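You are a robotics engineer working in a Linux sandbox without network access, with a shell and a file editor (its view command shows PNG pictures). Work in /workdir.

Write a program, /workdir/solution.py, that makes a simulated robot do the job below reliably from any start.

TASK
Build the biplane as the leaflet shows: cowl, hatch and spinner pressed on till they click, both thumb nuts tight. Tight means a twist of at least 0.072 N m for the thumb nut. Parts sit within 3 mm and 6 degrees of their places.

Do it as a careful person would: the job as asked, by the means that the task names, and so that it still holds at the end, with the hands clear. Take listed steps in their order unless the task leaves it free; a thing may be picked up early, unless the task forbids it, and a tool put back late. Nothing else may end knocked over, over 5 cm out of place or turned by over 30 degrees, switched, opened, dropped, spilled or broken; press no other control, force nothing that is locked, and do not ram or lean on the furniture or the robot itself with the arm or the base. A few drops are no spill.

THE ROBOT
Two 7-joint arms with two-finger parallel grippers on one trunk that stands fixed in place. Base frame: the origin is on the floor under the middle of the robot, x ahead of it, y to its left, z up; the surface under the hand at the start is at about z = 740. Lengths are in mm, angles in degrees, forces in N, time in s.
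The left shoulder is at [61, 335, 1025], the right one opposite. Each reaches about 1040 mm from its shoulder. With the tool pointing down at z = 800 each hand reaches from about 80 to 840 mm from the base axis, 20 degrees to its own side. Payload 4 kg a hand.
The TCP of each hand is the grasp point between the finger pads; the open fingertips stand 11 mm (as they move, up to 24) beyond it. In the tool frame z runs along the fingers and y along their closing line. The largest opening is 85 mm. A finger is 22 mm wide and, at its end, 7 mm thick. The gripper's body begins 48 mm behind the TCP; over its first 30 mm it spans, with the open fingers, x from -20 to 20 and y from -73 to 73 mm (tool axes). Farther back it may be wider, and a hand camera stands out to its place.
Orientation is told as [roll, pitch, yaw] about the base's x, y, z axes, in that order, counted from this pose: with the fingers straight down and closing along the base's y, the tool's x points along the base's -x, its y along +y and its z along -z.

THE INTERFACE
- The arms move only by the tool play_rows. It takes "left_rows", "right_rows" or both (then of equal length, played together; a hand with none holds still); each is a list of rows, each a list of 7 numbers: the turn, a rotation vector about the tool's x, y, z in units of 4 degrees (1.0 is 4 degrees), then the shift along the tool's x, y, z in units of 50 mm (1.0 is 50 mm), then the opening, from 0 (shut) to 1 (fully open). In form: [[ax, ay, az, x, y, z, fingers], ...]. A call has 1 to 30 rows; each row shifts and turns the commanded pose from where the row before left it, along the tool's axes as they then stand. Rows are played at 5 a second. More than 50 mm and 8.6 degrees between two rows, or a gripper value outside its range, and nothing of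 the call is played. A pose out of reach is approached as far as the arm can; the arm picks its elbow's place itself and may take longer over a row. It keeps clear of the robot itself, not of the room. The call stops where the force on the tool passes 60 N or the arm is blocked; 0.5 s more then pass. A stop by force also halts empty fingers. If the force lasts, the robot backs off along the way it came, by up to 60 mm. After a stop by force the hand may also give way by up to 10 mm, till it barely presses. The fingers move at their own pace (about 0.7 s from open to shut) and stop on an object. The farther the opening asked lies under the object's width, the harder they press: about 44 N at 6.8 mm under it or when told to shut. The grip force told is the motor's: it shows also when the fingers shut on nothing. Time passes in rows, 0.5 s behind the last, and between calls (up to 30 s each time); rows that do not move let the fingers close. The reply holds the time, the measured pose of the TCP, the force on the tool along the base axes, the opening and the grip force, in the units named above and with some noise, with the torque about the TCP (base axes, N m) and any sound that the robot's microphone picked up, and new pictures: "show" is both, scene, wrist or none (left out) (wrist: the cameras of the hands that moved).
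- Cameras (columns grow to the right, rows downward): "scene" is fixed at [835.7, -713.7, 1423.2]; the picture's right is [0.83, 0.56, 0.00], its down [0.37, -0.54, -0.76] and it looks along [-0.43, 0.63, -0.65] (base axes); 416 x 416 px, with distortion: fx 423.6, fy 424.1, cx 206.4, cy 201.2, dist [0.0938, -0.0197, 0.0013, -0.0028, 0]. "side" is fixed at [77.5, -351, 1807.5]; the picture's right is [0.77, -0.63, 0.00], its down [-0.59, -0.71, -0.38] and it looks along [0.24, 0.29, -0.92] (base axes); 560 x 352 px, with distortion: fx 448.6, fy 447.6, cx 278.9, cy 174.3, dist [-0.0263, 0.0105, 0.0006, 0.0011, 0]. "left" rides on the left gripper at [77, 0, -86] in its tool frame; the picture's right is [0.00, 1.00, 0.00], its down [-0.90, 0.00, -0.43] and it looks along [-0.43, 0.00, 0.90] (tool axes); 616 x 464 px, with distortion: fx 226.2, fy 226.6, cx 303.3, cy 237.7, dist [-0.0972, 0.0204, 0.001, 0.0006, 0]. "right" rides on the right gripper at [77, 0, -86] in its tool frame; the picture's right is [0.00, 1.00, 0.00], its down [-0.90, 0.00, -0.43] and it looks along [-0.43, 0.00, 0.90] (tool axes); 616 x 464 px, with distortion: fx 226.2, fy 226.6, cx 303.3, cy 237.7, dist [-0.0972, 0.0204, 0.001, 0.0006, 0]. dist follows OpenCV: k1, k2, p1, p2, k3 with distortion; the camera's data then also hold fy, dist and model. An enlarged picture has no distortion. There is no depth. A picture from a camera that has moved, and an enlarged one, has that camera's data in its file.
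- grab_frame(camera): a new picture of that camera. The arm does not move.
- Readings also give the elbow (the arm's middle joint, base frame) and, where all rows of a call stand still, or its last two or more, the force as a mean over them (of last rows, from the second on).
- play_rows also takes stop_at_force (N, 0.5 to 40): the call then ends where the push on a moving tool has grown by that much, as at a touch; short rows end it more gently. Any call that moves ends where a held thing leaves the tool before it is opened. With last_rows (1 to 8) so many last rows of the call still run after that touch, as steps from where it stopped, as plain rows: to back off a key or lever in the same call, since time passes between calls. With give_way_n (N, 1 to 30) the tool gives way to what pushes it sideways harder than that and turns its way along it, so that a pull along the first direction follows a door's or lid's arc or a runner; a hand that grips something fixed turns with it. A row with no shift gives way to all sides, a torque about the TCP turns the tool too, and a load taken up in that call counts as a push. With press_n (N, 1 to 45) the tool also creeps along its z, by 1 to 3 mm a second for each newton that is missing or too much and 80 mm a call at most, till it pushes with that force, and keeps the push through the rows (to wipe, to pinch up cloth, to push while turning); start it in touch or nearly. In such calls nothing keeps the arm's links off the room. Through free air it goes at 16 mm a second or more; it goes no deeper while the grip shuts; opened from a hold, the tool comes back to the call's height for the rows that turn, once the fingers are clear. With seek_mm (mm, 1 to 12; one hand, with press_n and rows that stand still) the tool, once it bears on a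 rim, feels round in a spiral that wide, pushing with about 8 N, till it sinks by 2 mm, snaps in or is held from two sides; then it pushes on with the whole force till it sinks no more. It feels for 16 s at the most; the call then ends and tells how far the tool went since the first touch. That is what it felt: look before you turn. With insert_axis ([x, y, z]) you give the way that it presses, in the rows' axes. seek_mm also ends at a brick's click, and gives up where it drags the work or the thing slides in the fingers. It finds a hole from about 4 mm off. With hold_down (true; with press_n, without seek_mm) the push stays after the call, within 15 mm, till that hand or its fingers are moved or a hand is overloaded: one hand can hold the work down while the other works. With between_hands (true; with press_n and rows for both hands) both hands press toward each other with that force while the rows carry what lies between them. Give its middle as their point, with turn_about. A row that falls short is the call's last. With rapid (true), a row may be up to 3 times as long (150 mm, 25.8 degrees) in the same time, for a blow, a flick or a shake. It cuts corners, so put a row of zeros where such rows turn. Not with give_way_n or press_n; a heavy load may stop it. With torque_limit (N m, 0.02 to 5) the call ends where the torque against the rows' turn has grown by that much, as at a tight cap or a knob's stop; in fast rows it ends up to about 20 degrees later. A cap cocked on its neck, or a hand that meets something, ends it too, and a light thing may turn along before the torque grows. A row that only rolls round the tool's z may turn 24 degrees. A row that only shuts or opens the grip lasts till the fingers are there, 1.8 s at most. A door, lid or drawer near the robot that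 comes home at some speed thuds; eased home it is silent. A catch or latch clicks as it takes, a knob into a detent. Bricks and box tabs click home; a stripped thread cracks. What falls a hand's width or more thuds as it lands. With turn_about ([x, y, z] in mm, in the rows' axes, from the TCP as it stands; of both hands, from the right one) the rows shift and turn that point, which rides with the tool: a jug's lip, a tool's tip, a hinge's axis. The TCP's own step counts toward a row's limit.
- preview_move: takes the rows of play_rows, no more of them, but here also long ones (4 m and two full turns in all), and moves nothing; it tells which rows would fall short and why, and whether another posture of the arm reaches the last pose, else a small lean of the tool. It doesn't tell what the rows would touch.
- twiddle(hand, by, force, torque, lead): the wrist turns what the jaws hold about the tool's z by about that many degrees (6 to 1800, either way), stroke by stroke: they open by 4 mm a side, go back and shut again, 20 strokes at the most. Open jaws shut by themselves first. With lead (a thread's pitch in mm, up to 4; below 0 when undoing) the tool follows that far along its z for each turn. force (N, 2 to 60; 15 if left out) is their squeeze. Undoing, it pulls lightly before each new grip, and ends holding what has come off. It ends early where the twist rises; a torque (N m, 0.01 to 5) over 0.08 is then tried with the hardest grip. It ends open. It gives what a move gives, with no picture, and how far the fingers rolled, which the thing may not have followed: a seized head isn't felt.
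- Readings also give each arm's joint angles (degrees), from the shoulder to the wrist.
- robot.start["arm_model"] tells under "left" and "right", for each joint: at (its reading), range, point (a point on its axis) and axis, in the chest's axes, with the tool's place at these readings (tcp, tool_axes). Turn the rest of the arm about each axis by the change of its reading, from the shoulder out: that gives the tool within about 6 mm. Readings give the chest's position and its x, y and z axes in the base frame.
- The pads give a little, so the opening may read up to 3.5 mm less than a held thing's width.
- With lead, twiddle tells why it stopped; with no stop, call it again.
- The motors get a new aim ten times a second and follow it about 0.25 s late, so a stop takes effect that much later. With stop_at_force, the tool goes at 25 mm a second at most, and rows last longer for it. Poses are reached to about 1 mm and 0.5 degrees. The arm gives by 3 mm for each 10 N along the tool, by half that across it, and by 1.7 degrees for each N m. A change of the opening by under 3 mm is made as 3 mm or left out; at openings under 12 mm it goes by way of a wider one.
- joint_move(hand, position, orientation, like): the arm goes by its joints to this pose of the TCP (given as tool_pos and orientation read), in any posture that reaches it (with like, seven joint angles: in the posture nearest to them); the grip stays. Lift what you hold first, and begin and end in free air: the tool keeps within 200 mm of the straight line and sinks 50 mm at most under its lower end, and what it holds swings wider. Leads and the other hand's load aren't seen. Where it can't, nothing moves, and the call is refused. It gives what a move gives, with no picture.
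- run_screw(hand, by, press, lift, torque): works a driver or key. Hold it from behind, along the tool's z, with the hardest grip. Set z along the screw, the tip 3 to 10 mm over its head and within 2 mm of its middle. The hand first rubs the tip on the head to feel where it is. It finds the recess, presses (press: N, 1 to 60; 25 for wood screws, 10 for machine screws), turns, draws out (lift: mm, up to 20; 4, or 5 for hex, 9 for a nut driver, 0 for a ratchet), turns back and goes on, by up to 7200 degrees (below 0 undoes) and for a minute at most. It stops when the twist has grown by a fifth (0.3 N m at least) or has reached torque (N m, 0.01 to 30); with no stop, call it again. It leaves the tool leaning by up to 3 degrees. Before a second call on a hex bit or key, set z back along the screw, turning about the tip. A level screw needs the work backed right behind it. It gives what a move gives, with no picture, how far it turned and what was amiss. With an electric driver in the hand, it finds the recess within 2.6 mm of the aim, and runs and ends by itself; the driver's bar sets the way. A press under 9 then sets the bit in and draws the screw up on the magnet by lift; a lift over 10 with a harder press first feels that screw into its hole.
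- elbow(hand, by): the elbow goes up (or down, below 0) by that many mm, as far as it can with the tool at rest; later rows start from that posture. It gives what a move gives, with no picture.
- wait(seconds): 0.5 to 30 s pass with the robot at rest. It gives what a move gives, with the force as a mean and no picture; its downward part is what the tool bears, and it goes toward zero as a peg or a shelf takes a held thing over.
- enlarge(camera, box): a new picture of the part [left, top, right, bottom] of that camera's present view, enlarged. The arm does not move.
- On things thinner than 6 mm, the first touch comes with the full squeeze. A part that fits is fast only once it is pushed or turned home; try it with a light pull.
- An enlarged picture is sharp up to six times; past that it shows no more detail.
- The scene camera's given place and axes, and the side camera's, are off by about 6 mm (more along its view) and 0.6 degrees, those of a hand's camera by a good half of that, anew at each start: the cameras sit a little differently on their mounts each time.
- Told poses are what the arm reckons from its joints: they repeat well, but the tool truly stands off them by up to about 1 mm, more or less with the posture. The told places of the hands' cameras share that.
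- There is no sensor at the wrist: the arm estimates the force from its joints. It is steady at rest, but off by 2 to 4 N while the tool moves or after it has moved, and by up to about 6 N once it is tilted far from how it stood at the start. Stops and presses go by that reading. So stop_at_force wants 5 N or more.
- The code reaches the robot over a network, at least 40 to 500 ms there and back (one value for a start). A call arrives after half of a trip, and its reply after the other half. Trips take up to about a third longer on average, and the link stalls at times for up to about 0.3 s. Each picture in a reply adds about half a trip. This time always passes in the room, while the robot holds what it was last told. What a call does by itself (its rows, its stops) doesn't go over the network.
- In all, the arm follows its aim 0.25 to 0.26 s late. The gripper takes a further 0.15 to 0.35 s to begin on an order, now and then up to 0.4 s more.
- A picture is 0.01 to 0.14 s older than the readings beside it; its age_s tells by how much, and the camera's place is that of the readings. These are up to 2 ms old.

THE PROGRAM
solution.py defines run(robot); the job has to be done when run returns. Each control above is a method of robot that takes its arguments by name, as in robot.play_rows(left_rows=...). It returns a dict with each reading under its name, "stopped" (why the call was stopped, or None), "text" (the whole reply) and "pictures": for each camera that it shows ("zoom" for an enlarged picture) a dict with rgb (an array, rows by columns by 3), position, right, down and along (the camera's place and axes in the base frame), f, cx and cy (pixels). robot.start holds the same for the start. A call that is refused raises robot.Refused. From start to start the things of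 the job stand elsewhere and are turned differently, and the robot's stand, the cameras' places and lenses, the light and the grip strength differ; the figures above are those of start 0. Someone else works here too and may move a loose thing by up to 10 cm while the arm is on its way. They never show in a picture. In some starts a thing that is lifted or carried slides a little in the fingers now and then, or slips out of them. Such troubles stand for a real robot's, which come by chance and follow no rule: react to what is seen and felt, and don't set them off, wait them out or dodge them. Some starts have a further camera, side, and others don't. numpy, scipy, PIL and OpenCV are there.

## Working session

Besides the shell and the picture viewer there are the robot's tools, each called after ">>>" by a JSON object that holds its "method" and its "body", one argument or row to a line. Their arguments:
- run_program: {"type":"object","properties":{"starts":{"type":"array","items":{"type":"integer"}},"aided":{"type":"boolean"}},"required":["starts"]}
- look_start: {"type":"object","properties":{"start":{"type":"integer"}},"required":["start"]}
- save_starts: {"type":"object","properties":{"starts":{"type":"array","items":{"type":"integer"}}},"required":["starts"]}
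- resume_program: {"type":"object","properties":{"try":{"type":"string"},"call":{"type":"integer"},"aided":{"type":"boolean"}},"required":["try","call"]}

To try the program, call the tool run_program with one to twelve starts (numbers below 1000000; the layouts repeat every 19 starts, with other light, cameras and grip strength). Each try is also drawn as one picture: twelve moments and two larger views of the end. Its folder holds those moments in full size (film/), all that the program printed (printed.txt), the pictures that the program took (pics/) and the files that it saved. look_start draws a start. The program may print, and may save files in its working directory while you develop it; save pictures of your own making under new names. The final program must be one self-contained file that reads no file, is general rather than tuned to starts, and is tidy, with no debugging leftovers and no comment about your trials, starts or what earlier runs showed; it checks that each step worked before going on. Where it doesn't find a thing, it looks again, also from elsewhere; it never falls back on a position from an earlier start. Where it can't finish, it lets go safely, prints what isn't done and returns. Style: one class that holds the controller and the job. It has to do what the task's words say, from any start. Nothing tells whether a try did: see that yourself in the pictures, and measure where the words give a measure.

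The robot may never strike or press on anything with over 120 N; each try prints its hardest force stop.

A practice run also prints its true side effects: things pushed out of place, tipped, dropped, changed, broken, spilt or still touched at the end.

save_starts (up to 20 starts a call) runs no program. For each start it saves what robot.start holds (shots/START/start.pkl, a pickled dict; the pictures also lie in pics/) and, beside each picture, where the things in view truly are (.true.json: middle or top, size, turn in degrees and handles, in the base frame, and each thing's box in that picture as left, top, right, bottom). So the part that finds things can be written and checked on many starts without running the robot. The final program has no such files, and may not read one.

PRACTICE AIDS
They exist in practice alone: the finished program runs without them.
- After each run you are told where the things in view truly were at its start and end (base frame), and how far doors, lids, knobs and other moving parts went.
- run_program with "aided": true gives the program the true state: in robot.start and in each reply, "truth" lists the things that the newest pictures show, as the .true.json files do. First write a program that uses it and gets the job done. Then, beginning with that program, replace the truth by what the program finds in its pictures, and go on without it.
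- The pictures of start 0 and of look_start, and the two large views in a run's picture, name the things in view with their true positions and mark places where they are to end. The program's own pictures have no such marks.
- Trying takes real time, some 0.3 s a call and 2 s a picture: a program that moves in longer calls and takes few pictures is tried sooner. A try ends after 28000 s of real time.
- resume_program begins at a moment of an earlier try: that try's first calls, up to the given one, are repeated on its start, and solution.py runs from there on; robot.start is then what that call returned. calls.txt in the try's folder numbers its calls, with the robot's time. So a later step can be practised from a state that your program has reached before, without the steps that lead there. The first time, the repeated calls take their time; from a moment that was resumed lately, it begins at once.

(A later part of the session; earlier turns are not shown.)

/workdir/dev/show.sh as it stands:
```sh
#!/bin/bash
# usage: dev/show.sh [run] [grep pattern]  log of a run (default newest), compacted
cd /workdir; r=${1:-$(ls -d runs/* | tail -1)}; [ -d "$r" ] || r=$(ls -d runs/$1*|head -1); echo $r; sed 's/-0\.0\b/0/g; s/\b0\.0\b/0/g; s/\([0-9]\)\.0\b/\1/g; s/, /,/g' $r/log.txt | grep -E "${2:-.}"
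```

```bash
cd /workdir; for r in runs/031*; do dev/show.sh $r "!!|NO PLAN|thud|PLANE|end call" | cut -c1-170; done
```

```text
runs/031_start101
[228s c136] NO PLAN receiver 11.8s
[474s c269] !! PATH right -0.28 0 hand of 3
[594s c347] !! TROUBLE spinner RuntimeError('the spinner is not where it was')
[618s c360] PLANE [-0.1,-0.9,0,0,0,0] True
[656s c380] !! TROUBLE spinner RuntimeError('the spinner is not where it was')
[685s c394] PLANE [0.2,-1,0,0,0,0] True
   c418 play_rows {'stopped': 'stopped in row 6 (right hand): the held thing left the tool','heard': 'thud'}
[730s c419] !! TROUBLE spinner RuntimeError('the spinner slipped out of the fingers')
[759s c433] PLANE [1,-1.2,0,0,0,0.1] True
   c460 play_rows {'stopped': 'stopped in row 10 (right hand): the held thing left the tool','heard': 'thud'}
[816s c461] !! TROUBLE spinner RuntimeError('the spinner slipped out of the fingers')
[834s c472] PLANE [0.6,-1.6,0,0,0,0.2] True
[860s c487] NO PLAN spinner 4.7s
[860s c487] NO PLAN spinner 16.3s
[860s c487] !! TROUBLE spinner RuntimeError('no hand can get at the spinner')
[906s c498] PLANE [0.9,-1.4,0,0,0,0.1] True
[932s c513] NO PLAN spinner 4.6s
[932s c513] NO PLAN spinner 22.0s
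[932s c513] !! TROUBLE spinner RuntimeError('no hand can get at the spinner')
[983s c524] PLANE [0.6,-1.3,0,0,0,0.2] True
[1009s c539] NO PLAN spinner 4.3s
[1009s c539] NO PLAN spinner 21.8s
[1009s c539] !! TROUBLE spinner RuntimeError('no hand can get at the spinner')
[1060s c550] PLANE [0.8,-1.4,0,0,0,0.2] True
[1086s c565] NO PLAN spinner 4.7s
[1086s c565] NO PLAN spinner 16.7s
[1086s c565] !! TROUBLE spinner RuntimeError('no hand can get at the spinner')
[1133s c576] PLANE [1,-1.2,0,0,0,0.1] True
[1158s c591] NO PLAN spinner 4.6s
[1158s c591] NO PLAN spinner 21.5s
[1158s c591] !! TROUBLE spinner RuntimeError('no hand can get at the spinner')
[1208s c602] PLANE [0.8,-1.4,0,0,0,0.1] True
[1234s c617] NO PLAN spinner 4.6s
[1234s c617] NO PLAN spinner 24.7s
[1234s c617] !! TROUBLE spinner RuntimeError('no hand can get at the spinner')
[1270s c619] CHECKPOINT end call 619 real 809 cpu 280
runs/031_start102
[654s c397] !! PATH right -1.46 0 hand of 3
[657s c399] !! PATH right -0.44 0 hand of 6
[1283s c680] NO PLAN right nut 0.1s
[1348s c706] NO PLAN right nut 0.1s
[1399s c730] NO PLAN right nut 0.1s
[1460s c754] NO PLAN right nut 0.1s
[1523s c779] NO PLAN right nut 0.1s
[1586s c804] NO PLAN right nut 0.1s
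[1638s c828] NO PLAN right nut 0.1s
[1691s c852] NO PLAN right nut 0.1s
[1755s c877] NO PLAN right nut 0.1s
[1818s c902] NO PLAN right nut 0.1s
[1878s c928] CHECKPOINT end call 928 real 1256 cpu 233
runs/031_start106
[745s c519] !! PATH right -0.02 0 hand of 6
[1138s c668] NO PLAN right nut 0.1s
[1157s c736] NO PLAN right nut 12.5s
[1157s c736] !! TROUBLE right nut RuntimeError('no hand can get at the right nut')
[1175s c745] PLANE [0.1,1.2,0,0,0,0.6] True
[1211s c773] NO PLAN right nut 0.1s
[1230s c843] NO PLAN right nut 13.7s
[1230s c843] !! TROUBLE right nut RuntimeError('no hand can get at the right nut')
[1248s c852] PLANE [-0.1,1.1,0,0,0,0.6] True
[1281s c876] NO PLAN right nut 0.1s
[1300s c946] NO PLAN right nut 13.1s
[1300s c946] !! TROUBLE right nut RuntimeError('no hand can get at the right nut')
[1316s c955] PLANE [-0.1,1.3,0,0,0,0.6] True
[1349s c979] NO PLAN right nut 0.1s
[1368s c1053] NO PLAN right nut 13.2s
[1368s c1053] !! TROUBLE right nut RuntimeError('no hand can get at the right nut')
[1386s c1062] PLANE [-0.3,1.2,0,0,0,0.6] True
[1418s c1086] NO PLAN right nut 0.1s
[1437s c1156] NO PLAN right nut 13.4s
[1437s c1156] !! TROUBLE right nut RuntimeError('no hand can get at the right nut')
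[1454s c1165] PLANE [-0.1,1.3,0,0,0,0.6] True
[1487s c1189] NO PLAN right nut 0.1s
[1506s c1259] NO PLAN right nut 13.8s
[1506s c1259] !! TROUBLE right nut RuntimeError('no hand can get at the right nut')
[1525s c1268] PLANE [-0.1,1.1,0,0,0,0.6] True
[1560s c1296] NO PLAN right nut 0.1s
[1579s c1366] NO PLAN right nut 13.8s
[1579s c1366] !! TROUBLE right nut RuntimeError('no hand can get at the right nut')
[1598s c1375] PLANE [-0.2,1.1,0,0,0,0.6] True
[1631s c1399] NO PLAN right nut 0.1s
[1649s c1473] NO PLAN right nut 13.7s
[1649s c1473] !! TROUBLE right nut RuntimeError('no hand can get at the right nut')
[1668s c1482] PLANE [-0.4,0.9,0,0,0,0.6] True
[1703s c1510] NO PLAN right nut 0.1s
[1721s c1584] NO PLAN right nut 12.6s
[1721s c1584] !! TROUBLE right nut RuntimeError('no hand can get at the right nut')
[1738s c1593] PLANE [-0.1,1.3,0,0,0,0.6] True
[1771s c1617] NO PLAN right nut 0.1s
[1790s c1691] NO PLAN right nut 13.3s
[1790s c1691] !! TROUBLE right nut RuntimeError('no hand can get at the right nut')
[1790s c1691] CHECKPOINT end call 1691 real 1389 cpu 239
runs/031_start110
[327s c215] !! NOT ARRIVED right [-0.47,0.83,-20.11,0.5,-0.32,0.16] None
[337s c225] !! NOT ARRIVED right [0.35,-1.26,20.3,-0.4,0.46,-0.3] None
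[361s c248] !! PATH right -0.09 3 hand of 4
[419s c290] !! PATH left -0.1 0 hand of 4
[1446s c737] CHECKPOINT end call 737 real 1249 cpu 70
runs/031_start113
[417s c255] !! PATH left -0.37 0 hand of 4
   c404 play_rows {'stopped': 'stopped in row 11 (left hand): the held thing left the tool','heard': 'thud'}
[627s c405] !! TROUBLE tailplane RuntimeError('the tailplane slipped out of the fingers')
[650s c418] PLANE [0.5,-0.7,0,0,0,-0.1] True
[679s c434] NO PLAN tailplane 0.2s
[679s c434] NO PLAN tailplane 0.3s
[679s c434] !! TROUBLE tailplane RuntimeError('no hand can get at the tailplane')
[703s c445] PLANE [0.6,-1,0,0,0,-0.1] True
[731s c461] NO PLAN tailplane 0.1s
[731s c461] NO PLAN tailplane 0.3s
[731s c461] !! TROUBLE tailplane RuntimeError('no hand can get at the tailplane')
[755s c472] PLANE [0.5,-1,0,0,0,-0.1] True
[785s c488] NO PLAN tailplane 0.1s
[785s c488] NO PLAN tailplane 0.3s
[785s c488] !! TROUBLE tailplane RuntimeError('no hand can get at the tailplane')
[808s c499] PLANE [0.3,-1.1,0,0,0,-0.1] True
[838s c515] NO PLAN tailplane 0.1s
[838s c515] NO PLAN tailplane 0.2s
[838s c515] !! TROUBLE tailplane RuntimeError('no hand can get at the tailplane')
[862s c526] PLANE [0.4,-1.1,0,0,0,-0.1] True
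[890s c542] NO PLAN tailplane 0.1s
[890s c542] NO PLAN tailplane 0.3s
[890s c542] !! TROUBLE tailplane RuntimeError('no hand can get at the tailplane')
[915s c553] PLANE [0.5,-1,0,0,0,-0.1] True
[944s c569] NO PLAN tailplane 0.1s
[944s c569] NO PLAN tailplane 0.2s
[944s c569] !! TROUBLE tailplane RuntimeError('no hand can get at the tailplane')
[967s c580] PLANE [0.4,-0.9,0,0,0,-0.1] True
[995s c596] NO PLAN tailplane 0.1s
[995s c596] NO PLAN tailplane 0.3s
[995s c596] !! TROUBLE tailplane RuntimeError('no hand can get at the tailplane')
[1020s c607] PLANE [0.2,-0.9,0,0,0,-0.1] True
[1049s c623] NO PLAN tailplane 0.1s
[1049s c623] NO PLAN tailplane 0.3s
[1049s c623] !! TROUBLE tailplane RuntimeError('no hand can get at the tailplane')
[1072s c634] PLANE [0.5,-1,0,0,0,-0.1] True
[1101s c650] NO PLAN tailplane 0.1s
[1101s c650] NO PLAN tailplane 0.2s
[1101s c650] !! TROUBLE tailplane RuntimeError('no hand can get at the tailplane')
[1110s c652] CHECKPOINT end call 652 real 605 cpu 89
runs/031_start118
[563s c389] !! TROUBLE spinner RuntimeError('the spinner does not go home')
[568s c417] CHECKPOINT end call 417 real 425 cpu 73
runs/031_start123
[451s c256] !! NOT ARRIVED left [-1.09,-1.1,-21.11,0.32,-0.5,-0.04] None
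[460s c263] !! NOT ARRIVED left [0.61,1.05,20.93,-0.46,0.6,-0.07] None
[490s c287] !! NOT ARRIVED left [-2.56,-1.14,-19.66,0.18,-0.5,-0.39] None
[559s c334] !! TROUBLE propeller RuntimeError('the propeller is not where it was')
[588s c348] PLANE [-0.2,0.9,0,0,0,-0.1] True
[813s c461] CHECKPOINT end call 461 real 436 cpu 51
runs/031_start128
[489s c252] !! PATH left -0.21 2 hand of 3
[491s c253] !! PATH left -0.21 0 hand of 10
[497s c258] !! TROUBLE cowl RuntimeError('the fuselage is not to be seen in its place')
[581s c290] PLANE [0.4,0,0,0,0,0.4] True
[1185s c590] CHECKPOINT end call 590 real 689 cpu 177
```

```bash
cd /workdir; ls; wc -l src/*.py dev/*.py; cat mk.sh; ls runs | tail -20
```

```text
__pycache__
dev
mk.sh
pics
runs
shots
solution.py
src
start0
tmp
   547 src/a_geom.py
   166 src/b_motion.py
   275 src/c_vision.py
   196 src/d_search.py
   375 src/e_handle.py
   168 src/f_job.py
     4 dev/all.py
   124 dev/ba.py
    56 dev/base.py
   121 dev/debug.py
     8 dev/e1.py
    12 dev/e2.py
    37 dev/e3.py
    24 dev/e4.py
    23 dev/e5.py
     5 dev/ed.py
    28 dev/fus.py
    14 dev/mont.py
    22 dev/off.py
    92 dev/parts.py
     4 dev/r1.py
    14 dev/r2.py
     9 dev/r3.py
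    12 dev/r4.py
    32 dev/shots.py
    13 dev/t1.py
    18 dev/t2.py
     7 dev/t3.py
    12 dev/t4.py
     4 dev/t5.py
    10 dev/tri.py
    29 dev/tune.py
  2461 total
#!/bin/bash
cd /workdir; if [ -z "$1" ]; then cat src/*.py > solution.py; else cat src/*.py dev/debug.py $1 > solution.py; fi; python3 -m py_compile solution.py
021_start0
022_start0
023_start0
024_start0
025_start0
026_start0
027_start0
028_start0
029_start101
029_start102
029_start106
030_start101
031_start101
031_start102
031_start106
031_start110
031_start113
031_start118
031_start123
031_start128
```

```bash
cd /workdir; cat src/a_geom.py
```

```text
"""Builds the biplane kit as its leaflet shows.

Every part is found by fitting a model of its edges to the hand cameras' pictures: before it is
gripped, again in the fingers, and once more after it has been let go on the plane.

Poses are 4 x 4 matrices, lengths are in mm and angles in degrees.  The board's frame has its origin
on the mat under the middle of the two wing studs, x towards the plane's tail and z up.  A part's own
frame has the board's axes when the part sits on the plane.
"""
from collections import namedtuple
from functools import lru_cache
from itertools import islice, product, zip_longest

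import cv2
import numpy as np
from scipy.linalg import null_space
from scipy.ndimage import gaussian_filter1d
from scipy.optimize import least_squares
from scipy.spatial import ConvexHull
from scipy.spatial.transform import Rotation

inv = np.linalg.inv
norm = np.linalg.norm


# ---------------------------------------------------------------------------------------- poses

def frame(x=0.0, y=0.0, z=0.0, yaw=0.0, pitch=0.0, roll=0.0):
    pose = np.eye(4)
    pose[:3, :3] = Rotation.from_euler("xyz", [roll, pitch, yaw], degrees=True).as_matrix()
    pose[:3, 3] = x, y, z
    return pose


def from_step(step):
    """The pose of a shift and a rotation vector, six numbers."""
    pose = np.eye(4)
    pose[:3, :3] = Rotation.from_rotvec(step[3:], degrees=True).as_matrix()
    pose[:3, 3] = step[:3]
    return pose


def to_step(pose):
    return np.r_[pose[:3, 3], Rotation.from_matrix(pose[:3, :3]).as_rotvec(degrees=True)]


def apply(pose, points):
    return np.asarray(points, float) @ pose[:3, :3].T + pose[:3, 3]


def shifted(pose, shift):
    """The pose moved along the axes of the frame that it is given in."""
    return frame(*shift) @ pose


def raised(pose, height):
    return shifted(pose, (0, 0, height))


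def wrap(angle):
    return (angle + 180) % 360 - 180


def heading(pose):
    """The turn of a pose about the vertical, with its lean taken out."""
    return np.degrees(np.arctan2(pose[1, 0] - pose[0, 1], pose[0, 0] + pose[1, 1]))


def levelled(pose):
    return frame(*pose[:3, 3], heading(pose))


def angle_between(a, b):
    return np.degrees(np.arccos(np.clip(np.dot(a, b), -1, 1)))


DOWN = frame(pitch=180)     # the tool with its fingers straight down, closing along y


# --------------------------------------------------------------------------------------- shapes

# edges: sharp edges and printed lines; rounds: point clouds of curved bodies, seen by their
# outlines; bodies, solids: the corners and the face planes of convex bodies, which hide things and are
# in the hand's way; tints: its colours, before a "|" those that it is looked for by.
Shape = namedtuple("Shape", "edges rounds solids corners bodies tints")

# The logarithms of red and of blue over green, less those of the mat.
TINTS = {"mat": (0, 0), "table": (0.08, 0.32), "grey": (0.2, 0.13), "wood": (0.32, -0.12), "gold": (0.33, -0.55),
         "yellow": (0.42, -1.15), "red": (1.05, -0.1), "green": (-0.22, -0.28), "blue": (-0.1, 0.58)}


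def shape(edges=(), rounds=(), bodies=(), tints=" ".join(TINTS)):
    solids = [np.unique(ConvexHull(body).equations.round(4), axis=0) for body in bodies]
    edges = np.concatenate(edges) if len(edges) else np.zeros((0, 2, 3))
    return Shape(edges, list(rounds), solids, np.concatenate(bodies), bodies, tints)


def line(points, closed=False):
    points = np.array(points, float)
    segments = np.stack([points, np.roll(points, -1, axis=0)], axis=1)
    return segments if closed else segments[:-1]


def rect(x0, x1, y0, y1, z):
    return line([(x0, y0, z), (x1, y0, z), (x1, y1, z), (x0, y1, z)], True)


def box(x0, x1, y0, y1, z0, z1):
    return np.array(list(product((x0, x1), (y0, y1), (z0, z1))), float)


def ring(centre, radius, axis=2, count=24):
    angles = np.arange(count) * 2 * np.pi / count
    points = np.zeros((count, 3))
    points[:, [i for i in range(3) if i != axis]] = np.c_[np.cos(angles), np.sin(angles)]
    return points * radius * (1 + 3.3 / count ** 2) + centre


def circle(centre, radius, axis=2, count=24):
    return line(ring(centre, radius, axis, count), True)


def turned(profile, axis, centre=(0, 0, 0), count=24):
    """A round body from (place along the axis, radius) pairs."""
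    return np.concatenate([ring(centre + np.eye(3)[axis] * at, r, axis, count) for at, r in profile])


def prism(outline, axis, low, high):
    """The corners of an outline drawn out along an axis."""
    return np.concatenate([np.insert(np.array(outline, float), axis, at, axis=1) for at in (low, high)])


def prism_edges(outline, axis, low, high):
    near, far = np.split(prism(outline, axis, low, high), 2)
    return np.concatenate([line(near, True), line(far, True), np.stack([near, far], axis=1)])


def mirrored(points):
    """The points and their mirror images in y."""
    return np.concatenate([points, np.array(points) * (1, -1, 1)])


def both_sides(bodies):
    return bodies + [body * (1, -1, 1) for body in bodies]


def fingertip(width):
    """How far the fingertips stand beyond the TCP at this opening."""
    return 24.3 + 57.15 * (np.sqrt(1 - (width / 114.3 - 0.09) ** 2) - 0.996)


def hand_boxes(width):
    """The gripper at this opening, with its camera and wrist, in the tool's frame."""
    half, tip = width / 2, fingertip(width)
    finger = [(-11, 11, half, half + 7.5, tip - 37.5, tip),
              (-11.5, 11.5, half + 4, half + 13.5, tip - 40, tip - 5),
              (-15, 15, max(half - 4, 0), half + 31, tip - 52, tip - 38),
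              (-20, 20, 0, max(half + 32, 62), -95, min(tip - 50, -48))]
    other = [(x0, x1, -y1, -y0, z0, z1) for x0, x1, y0, y1, z0, z1 in finger]
    return finger + other + [(-56, 40, -40, 40, -170, -80), (64, 101, -24, 24, -120, -79),
                             (-48, 84, -48, 48, -260, -120)]


@lru_cache
def hand_shape(width, count=8):
    """The gripper's shape; with a count of None also that of its camera and wrist."""
    return shape(bodies=[box(*limits) for limits in hand_boxes(width)[:count]])


@lru_cache
def hand_points(width):
    """Points on the hand's surface, closest together on the fingers."""
    clouds = []
    for limits in hand_boxes(width):
        spacing = 3 if limits[5] > -10 else 8
        axes = [np.linspace(a, b, int((b - a) / spacing) + 2) for a, b in np.reshape(limits, (3, 2))]
        grid = np.stack(np.meshgrid(*axes), axis=-1).reshape(-1, 3)
        clouds.append(grid[((grid == limits[::2]) | (grid == limits[1::2])).any(axis=1)])
    return np.concatenate(clouds)


def surface_points(body):
    """A shape's corners and points along its edges."""
    shares = np.linspace(0, 1, 12)[:, None, None]
    return np.r_[body.corners, (body.edges[:, 0] * shares + body.edges[:, 1] * (1 - shares)).reshape(-1, 3)]


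def hidden(points, eye, things):
    """Which of the points cannot be seen from the eye for the (shape, pose) things."""
    result = np.zeros(len(points), bool)
    for body, pose in things:
        back = inv(pose)
        local = apply(back, points)
        rays = apply(back, eye) - local
        for planes in body.solids:
            outside = local @ planes[:, :3].T + planes[:, 3] + 0.25
            slope = rays @ planes[:, :3].T
            slope[np.abs(slope) < 1e-9] = 1e-9
            crossing = -outside / slope
            enter = np.where(slope < 0, crossing, 0).max(axis=1)
            leave = np.where(slope > 0, crossing, 1).min(axis=1)
            result |= np.maximum(enter, 0) < np.minimum(leave, 1)
    return result


def clearance(points, things, enough=25.0):
    """The least distance from the points to the (shape, pose) things; below 0 inside one."""
    least = enough
    for body, pose in things:
        local = apply(inv(pose), points)
        near = (local > body.corners.min(axis=0) - enough) & (local < body.corners.max(axis=0) + enough)
        local = local[near.all(axis=1)]
        for planes in body.solids if len(local) else ():
            least = min(least, (local @ planes[:, :3].T + planes[:, 3]).max(axis=1).min())
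    return least


# -------------------------------------------------------------------------------------- the kit

def fuselage_shape():
    deck = [(-58, 0), (-58, 15.5), (-62.7, 15.5), (-62.7, 11.8), (-65.9, 11.8), (-65.9, 18.9),
            (95.7, 18.9), (143.2, 12), (182.1, 12), (182.1, 0)]
    side = [line([(x, y, 60) for x, y in deck]),
            line([(-65.9, 18.9, 60), (-65.9, 18.9, 22), (95.7, 18.9, 22)]),
            line([(-16.9, 19, 25.5), (19.9, 19, 25.5), (19.9, 19, 32.4), (-16.9, 19, 32.4)], True)]
    top = [rect(-53.5, -24.5, -15.5, 15.5, 63), rect(-51.5, -26.5, -10.5, 10.5, 63),
           rect(40.5, 87.5, -15.5, 15.5, 63), rect(43.5, 84.5, -9.5, 9.5, 63),
           rect(-14, 14, -33, 33, 111.8), rect(154.6, 177.6, -2.5, 2.5, 60)]
    pillars = [np.r_[box(x - 2, x + 2, 12, 16, 60, 61), box(at - 2, at + 2, 24, 28, 108, 109)]
               for x, at in ((-15, -9), (24, 9))]
    bodies = [box(-65.9, 95.7, -18.9, 18.9, 22, 60), box(-14, 14, -33, 33, 108.7, 111.8),
              np.r_[box(95, 95.7, -18.9, 18.9, 22, 60), box(143, 143.2, -12, 12, 44, 60)],
              box(143, 182.1, -12, 12, 44, 60), box(-53.5, -24.5, -15.5, 15.5, 60, 63),
              box(40.5, 87.5, -15.5, 15.5, 60, 63), box(152, 182, -8, 8, 0, 44)]
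    bodies += both_sides(pillars + [box(-2.5, 2.5, 21.5, 26.5, 111, 128), box(146, 150, 6, 10, 60, 68),
                                    box(-73, -27, 39, 61, 0, 8), box(-68, -32, 44, 56, 0, 36),
                                    np.r_[box(-62, -36, 0, 19, 20, 26), box(-52, -48, 44, 45, 16, 20)]])
    return shape([mirrored(np.concatenate(side))] + top, bodies=bodies, tints="red wood grey")


def stands_shape():
    bodies = [box(-33, -14.5, 218, 252, 0, 6), box(-47, -33, 228, 242, 0, 5),
              box(-14.5, -4, 330, 340, 0, 36), box(-52, -41, -345, -335, 0, 36),
              box(143, 181, 170, 187, 0, 11)]
    bodies += both_sides([box(82, 112, 127, 143, 0, 8)])
    bodies += [box(x0, x1, y - 6, y + 6, 0, 12) for x0, x1, y in (
        (55, 111, 268), (55, 111, 342), (132, 196, 258), (132, 196, 344), (52, 116, -258),
        (52, 116, -344), (132, 196, -160), (132, 196, -320))]
    return shape(bodies=bodies, tints="wood gold grey")


def block_shape(length, width, height, tints):
    def outline(inset, z):
        return rect(inset - length / 2, length / 2 - inset, inset - width / 2, width / 2 - inset, z)

    foot, waist, top = outline(2, 0), outline(0, 2), outline(0.2, height - 0.25)
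    uprights = np.stack([outline(0.15, 2)[:, 0], top[:, 0]], axis=1)
    return shape([foot, waist, top, uprights], [], [np.r_[foot[:, 0], waist[:, 0], top[:, 0]]], tints)


def cover_shape(length, marks, tints, dome=()):
    half = [(19, 0), (19, 10.4), (17, 14.6), (13, 18)]
    outline = half + [(-y, z) for y, z in half[::-1]]
    ends = -length / 2, length / 2
    edges = prism_edges(outline, 0, *ends)
    edges = edges[~(edges[:, :, 2] == 10.4).all(axis=1)]
    return shape([edges, *marks], [], [prism(outline, 0, *ends), *dome], tints)


def hatch_shape():
    foot = ring((0, 0, 18), np.array([23.1, 11, 0]))
    dome = np.r_[foot, ring((0, 0, 24), np.array([16, 7.5, 0]), count=12), [(0, 0, 27)]]
    return cover_shape(54, [line(foot, True)], "red | grey blue table", [dome])


def cowl_shape():
    return cover_shape(36, [rect(x - 0.8, x + 0.8, -8, 8, 18) for x in (-9, -3, 3, 9)], "grey wood mat")


def motor_shape():
    plate = [(-15, -16), (15, -16), (15, 16), (-15, 16)]
    can = turned([(-9, 11), (-24, 11), (-26, 10)], 0)
    collar = turned([(-26, 5), (-29, 5)], 0)
    shaft = turned([(-29, 2), (-41, 2), (-42, 1.1)], 0, count=12)
    return shape([prism_edges(plate, 0, -4, 0), circle((-26, 0, 0), 10, 0)], [can, collar, shaft],
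                 [prism(plate, 0, -4, 0), can, collar, shaft, turned([(-4, 9), (-9, 9)], 0)], "gold wood | yellow grey")


def propeller_shape():
    hub = turned([(0, 6.75), (-8, 6.75)], 0)
    chords = np.array([(3.7, 8, 3.1), (3.6, 15, 5.4), (2.3, 23, 6.5), (1.4, 31, 5.1), (0.8, 37, 3.4), (0.5, 40, 1.7)])
    blades = [np.r_[chords, chords[::-1] * (-1, 1, -1)] * (1, end, end) - (4, 0, 0) for end in (1, -1)]
    return shape([line(blade) for blade in blades], [hub],
                 [hub, *(np.r_[blade, blade + (0.3, 0, 0)] for blade in blades)], "grey wood")


def spinner_shape():
    cone = turned([(0, 8), (-7.5, 8), (-11.5, 7), (-15, 5), (-17.3, 2.6), (-18.3, 0.6)], 0)
    return shape([], [cone], [cone], "yellow")


def tailplane_shape():
    half = [(-6, 14), (3.2, 49.2), (5.5, 53.2), (12, 57.6), (18, 58), (27.7, 57.7), (33.4, 52.8),
            (36, 48.4)]
    outline = half + [(x, -y) for x, y in half[::-1]]
    marks = [circle((0, 8, 5), 2.5, count=12), line([(5, 36, 5), (34, 36, 5)]),
             line([(5, 46, 5), (34, 46, 5)])]
    faces = [line(corners, True) for corners in np.split(prism(outline, 2, 0, 5), 2)]
    return shape(faces + [mirrored(np.concatenate(marks)), rect(6.6, 29.4, -2.3, 2.3, 5)],
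                 [], [prism(outline, 2, 0, 5)], "yellow red | grey")


def fin_shape():
    blade = [(-15.6, 0), (-17.8, 1.2), (-18.5, 3.1), (0.8, 43.1), (8, 47.8), (17, 47.8), (24.2, 37.7),
             (25.1, 14.2), (22.4, 1.8), (20.2, 0)]
    tab = [(11, 0), (11, -9.5), (9.5, -11), (-9.5, -11), (-11, -9.5), (-11, 0)]
    return shape([prism_edges(blade + tab, 1, -2, 2)], [], [prism(blade, 1, -2, 2), prism(tab, 1, -2, 2)],
                 "red | wood grey")


AEROFOIL = [(-24, 3.4), (-22.5, 5.1), (-19, 7), (-13, 8), (8, 8), (21, 5.9), (34.1, 2.4)]


def wing_body(root, tip):
    section = np.array(AEROFOIL + [(34, 0), (-22, 0)])
    stations = [(root, 1), (tip - 17, 1), (tip - 9, 0.93), (tip - 3, 0.7), (tip, 0.3)]
    return np.concatenate([np.insert((section - (3, 3)) * size + (3, 3), 1, y, axis=1)
                           for y, size in stations])


def wing_ribs(places):
    return [line([(x, y, z) for x, z in AEROFOIL]) for y in places]


def lower_wing_shape(side):
    flip = np.array([1, side, 1])
    body = prism(AEROFOIL + [(34, 0), (-22, 0)], 1, 0, 114)
    tongue = np.r_[box(-16.5, 19.5, -14.5, 0, 1, 7), box(-15, 18, -16.3, 0, 2.5, 5.5)]
    edges = wing_ribs((0, 99.8, 113.8)) + [
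        rect(-10.2, 10.2, 86.7, 90.9, 8), line([(-16.5, 0, 7), (-16.5, -14.5, 7)]),
        line([(19.5, 0, 7), (19.5, -14.5, 7)]), line([(34.1, 0, 2.4), (34.1, 112, 2.4)]),
        line([(-24, 0, 3.4), (-24, 112, 3.4)])]
    return shape([edge * flip for edge in edges], [],
                 [body * flip, wing_body(0, 131) * flip, tongue * flip], "yellow red wood | grey")


def upper_wing_shape():
    half = wing_ribs((134.2, 148.2)) + [
        rect(-10.8, 10.8, 104.8, 111.4, 8), circle((0, 24, 8), 2.65, count=12),
        line([(34.1, 0, 2.4), (34.1, 146, 2.4)]), line([(-24, 0, 3.4), (-24, 146, 3.4)])]
    return shape([mirrored(np.concatenate(half))], [], [mirrored(wing_body(0, 165))], "yellow red | grey")


def strut_shape():
    foot, head = [(14, 3), (9, 17)], [(9, 64), (14, 78)]
    lower_tab, upper_tab = [(8.5, -7), (10, -4.8), (10, 0)], [(10, 78), (10, 83.5)]
    flange = [(-12, -6), (12, -6), (12, 6), (-12, 6)]
    edges = [line([(end * x, y, z) for x, z in half])
             for half in (foot + head + upper_tab, lower_tab) for end in (1, -1) for y in (-2, 2)]
    edges += [prism_edges(flange, 2, 0, 3), rect(-8.5, 8.5, -0.75, 0.75, 86), rect(-8.5, 8.5, -0.75, 0.75, -7)]
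    edges += [line([(x, -2, 78), (x, 2, 78)]) for x in (-14, 14)]
    flares = [prism([(end * x, z) for x, z in half for end in (1, -1)], 1, -2, 2) for half in (foot, head)]
    return shape(edges, [], [prism(flange, 2, 0, 3), box(-9, 9, -2, 2, -7, 86), *flares], "wood | grey")


def nut_shape():
    knob, boss = turned([(4, 8.7), (13, 8.7)], 2), turned([(0, 7), (4, 7)], 2)
    rims = [circle((0, 0, z), radius) for z, radius in ((0, 3.4), (0, 7), (4, 7), (4, 8.5), (13, 8.5), (13, 2.6))]
    return shape(rims, [knob], [knob, boss], "grey wood")


FUSELAGE = fuselage_shape()
STANDS = stands_shape()
TABLE_Z = -12
MAT_HEIGHT = 740.0 - TABLE_Z
# A little under the mat and the table, which the fingertips may brush.
GROUND = shape(bodies=[box(-151, 205, -410, 410, -40, -1.5), box(-900, 900, -900, 900, -60, TABLE_Z - 1.5)])
EASEL = shape(bodies=[prism([(222, TABLE_Z), (375, 275), (520, TABLE_Z)], 1, -240, 260)])


def beyond_mat(points):
    """How far points in the board's frame lie outside the mat; below 0 on it."""
    return np.maximum(np.abs(points[..., 0] - 27) - 178, np.abs(points[..., 1]) - 410)


# A pair of opposite faces for the pads.  pose: their middle, with y along the closing line; width: how
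# far apart they are; face: half their size in x and z; reach: how far past it the fingertips may go.
Hold = namedtuple("Hold", "pose width face reach")
# tool: the tool's pose in the part's frame; cost: what speaks against this grip.
Grip = namedtuple("Grip", "tool width cost")


def grips_on(hold):
    """The grips on a hold from every side, with the fingers slid along it and drawn back."""
    spots = np.array(list(product(np.linspace(-1, 1, 15), (0,), np.linspace(-1, 1, 15))))
    spots *= hold.face[0], 0, hold.face[1]
    grips = []
    for flip, lean, slide, back in product((0, 180), range(0, 360, 15), (0, -5, 5, -10, 10), range(0, 16, 2)):
        tips = frame(yaw=flip, pitch=lean) @ frame(slide, 0, back - hold.reach)
        x, _, z = apply(inv(tips), spots).T
        under = (np.abs(x) <= 11) & (z >= 0) & (z <= 37)
        if under.mean() >= min(0.2, 50 / hold.face[0] / hold.face[1] / 4) and z[under].max() >= 3.5:
            grips.append(Grip(hold.pose @ tips @ DOWN @ frame(z=-fingertip(hold.width)), hold.width,
                              1.2 * abs(slide) + back))
    return grips


# stand: where the kit presents the part (None: it lies loose); seat: its place on the plane; onto: the
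# thing that takes it; way, depth: the direction in which it goes in, and how far; holds: the first is
# the best to mount it by; alike: the turns after which it is the same; aside: the step from before its
# seat to where it does not hide that; short: how far short of its seat a light push may leave it;
# beyond: how far past its seat that push aims (below 0 where the plane tips before a touch is felt);
# click: the most force to click it on, in N.
Part = namedtuple("Part", "shape stand seat onto way depth holds alike aside short beyond click",
                  defaults=((0, 0, 0), 2.2, 4, 0))
DOWNWARD, AFT = (0, 0, -1), (1, 0, 0)
PITCH, THREAD = 0.8, 4.6    # of the studs, and how far a nut is screwed down them
ONE_WAY, TWO_WAYS = [np.eye(4)], [np.eye(4), frame(yaw=180)]


def block(length, width, height, tints, seat):
    holds = [Hold(frame(z=height / 2), width, (length / 2, height / 2), height / 2 - 3),
             Hold(frame(z=height / 2, yaw=90), length, (width / 2, height / 2), height / 2 - 3),
             Hold(frame(z=height / 2, roll=90), height, (length / 2, width / 2), width / 2 - 3)]
    return Part(block_shape(length, width, height, tints), None, seat, "fuselage", DOWNWARD, 63 - seat[2, 3],
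                holds, TWO_WAYS)


def cover(body, length, seat):
    holds = [Hold(frame(z=5.5), 38, (length / 2, 5), 3), Hold(frame(z=8, yaw=90), length, (17, 8), 5)]
    return Part(body, None, seat, "fuselage", DOWNWARD, 14, holds, TWO_WAYS, short=5, click=42)


def lower_wing(side, stand):
    return Part(lower_wing_shape(side), stand, frame(0, 19 * side, 25), "fuselage", (0, -side, 0), 16.5,
                [Hold(frame(5, 68 * side, 2, -90 * side), 58, (20, 2), 6.2)], ONE_WAY, (-45, 10 * side, 45),
                short=3, beyond=9)


def strut(side):
    return Part(strut_shape(), frame(97, 135 * side, 8), frame(0, 108 * side, 33),
                "left wing" if side > 0 else "right wing", DOWNWARD, 7,
                [Hold(frame(z=55), 4, (9, 20), 13), Hold(frame(z=38, yaw=90), 18, (2, 24), 6)], TWO_WAYS,
                (40, 0, 15), beyond=-1)


def thumb_nut(side):
    return Part(nut_shape(), None, frame(0, 24 * side, 120), "upper wing", DOWNWARD, 8.5,
                [Hold(frame(z=8), 17.5, (1, 5), 4)], [frame(yaw=yaw) for yaw in range(0, 360, 30)], (30, 0, 0),
                short=THREAD + 2.2, beyond=0)


PARTS = {       # in the leaflet's order
    "battery": block(40, 18, 24, "blue table | grey", frame(64, 0, 49)),
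    "receiver": block(24, 20, 20, "green mat | grey", frame(-39, 0, 53)),
    "hatch": cover(hatch_shape(), 54, frame(64, 0, 60)),
    "cowl": cover(cowl_shape(), 36, frame(-39, 0, 60)),
    "motor": Part(motor_shape(), frame(-20.8, 235, 16), frame(-58.3, 0, 44), "fuselage", DOWNWARD, 32,
                  [Hold(frame(-21), 22, (3, 1), 6)], ONE_WAY, (32, 0, 20)),
    "propeller": Part(propeller_shape(), frame(-14.8, 335, 30), frame(-87.3, 0, 44), "motor", AFT, 13,
                      [Hold(frame(-4), 80, (1, 2), 7)], [np.eye(4), frame(roll=180)], short=3),
    "spinner": Part(spinner_shape(), frame(-52.2, -340, 30, pitch=-3.5), frame(-95.3, 0, 44), "motor", AFT, 5,
                    [Hold(frame(-12.5), 16, (9, 1), 6)], [frame(roll=roll) for roll in range(0, 360, 30)],
                    short=3.5, click=16),
    "tailplane": Part(tailplane_shape(), frame(70.5, 305, 12), frame(148, 0, 60), "fuselage", DOWNWARD, 8,
                      [Hold(frame(15, 0, 2.5, 90), 42, (11, 2.5), 1.5)], ONE_WAY, (42, 0, 0)),
    "fin": Part(fin_shape(), frame(163.2, 178.6, 11), frame(166.3, 0, 66), "tailplane", DOWNWARD, 12,
                [Hold(frame(5, 0, 25), 4, (12, 15), 7)], ONE_WAY),
    "left wing": lower_wing(1, frame(158.7, 239.3, 12)),
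    "right wing": lower_wing(-1, frame(79, -239.2, 12)),
    "left strut": strut(1),
    "right strut": strut(-1),
    "upper wing": Part(upper_wing_shape(), frame(159, -240, 12), frame(0, 0, 112), "fuselage", DOWNWARD, 16.5,
                       [Hold(frame(5, 0, 2, 90), 58, (20, 2), 6.2)], ONE_WAY, (-62, 35, 0), short=7),
    "left nut": thumb_nut(1),
    "right nut": thumb_nut(-1),
}


def is_nut(name):
    return name.endswith("nut")


def shape_of(what):
    return PARTS[what].shape if what in PARTS else FUSELAGE


def middle_of(name):
    corners = PARTS[name].shape.corners
    return (corners.min(axis=0) + corners.max(axis=0)) / 2


def size_of(name):
    return 2 * norm(PARTS[name].shape.corners - middle_of(name), axis=1).max()


def turn_between(name, a, b):
    """The least angle between two poses of a part."""
    cosine = max(np.trace((a @ turn)[:3, :3].T @ b[:3, :3]) - 1 for turn in PARTS[name].alike) / 2
    return np.degrees(np.arccos(np.clip(cosine, -1, 1)))


@lru_cache
def postures(name):
    """The poses in which a part can rest on the plane z = 0, with its middle over the origin."""
    corners = PARTS[name].shape.corners - middle_of(name)
    faces = ConvexHull(corners).equations
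    jolts = ring((0, 0, -np.cos(0.3)), np.sin(0.3))
    normals, found = [], []
    for *normal, offset in faces[np.argsort(-faces[:, 3])]:
        pose = frame(z=-offset)
        pose[:3, :3] = Rotation.align_vectors([DOWNWARD], [normal])[0].as_matrix()
        stable = (corners @ pose[:3, :3].T @ jolts.T).max(axis=0).min() > -offset - 0.1
        if stable and all(angle_between(normal, known) > 25 for known in normals):
            normals += [turn[:3, :3] @ normal for turn in PARTS[name].alike]
            found.append(pose @ frame(*-middle_of(name)))
    return found


def settled(name, pose):
    """The pose of a part at rest with the small lean taken out that only the fit has given it."""
    for posture, turn in product(postures(name), PARTS[name].alike):
        up = pose[:3, :3] @ (posture @ turn)[2, :3]
        if angle_between(up, (0, 0, 1)) < 4:
            change, middle = np.eye(4), frame(*apply(pose, middle_of(name)))
            change[:3, :3] = Rotation.align_vectors([(0, 0, 1)], [up])[0].as_matrix()
            return middle @ change @ inv(middle) @ pose
    return pose


# rgb: the picture; camera: its told pose; lens: fx, fy, cx, cy and distortion; tool, width: its hand
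# then; hands: the (shape, pose) of both hands and what they held.
View = namedtuple("View", "hand rgb camera lens tool width hands")
# score: the share of the model's edge points that the pictures show; support: how many more they show
# than not; doubt: how far off it may be sideways.
Fit = namedtuple("Fit", "pose score support doubt", defaults=(0.0, -np.inf, np.inf))
# pose, target: the part's pose before and after; gap: how much wider than it the fingers come down.
Plan = namedtuple("Plan", "grip pose target gap")
# pose: the part's pose in the tool's frame; width: the opening at which the fingers stopped on it.
Load = namedtuple("Load", "name pose width")

HANDS = {"left": 1, "right": -1}
FULL_OPENING = 85.0
GOOD_FIT = 0.58
TOUCH = 6           # N
TIGHT = 0.14        # N m: twice what is asked, as the wrist feels it only roughly
```

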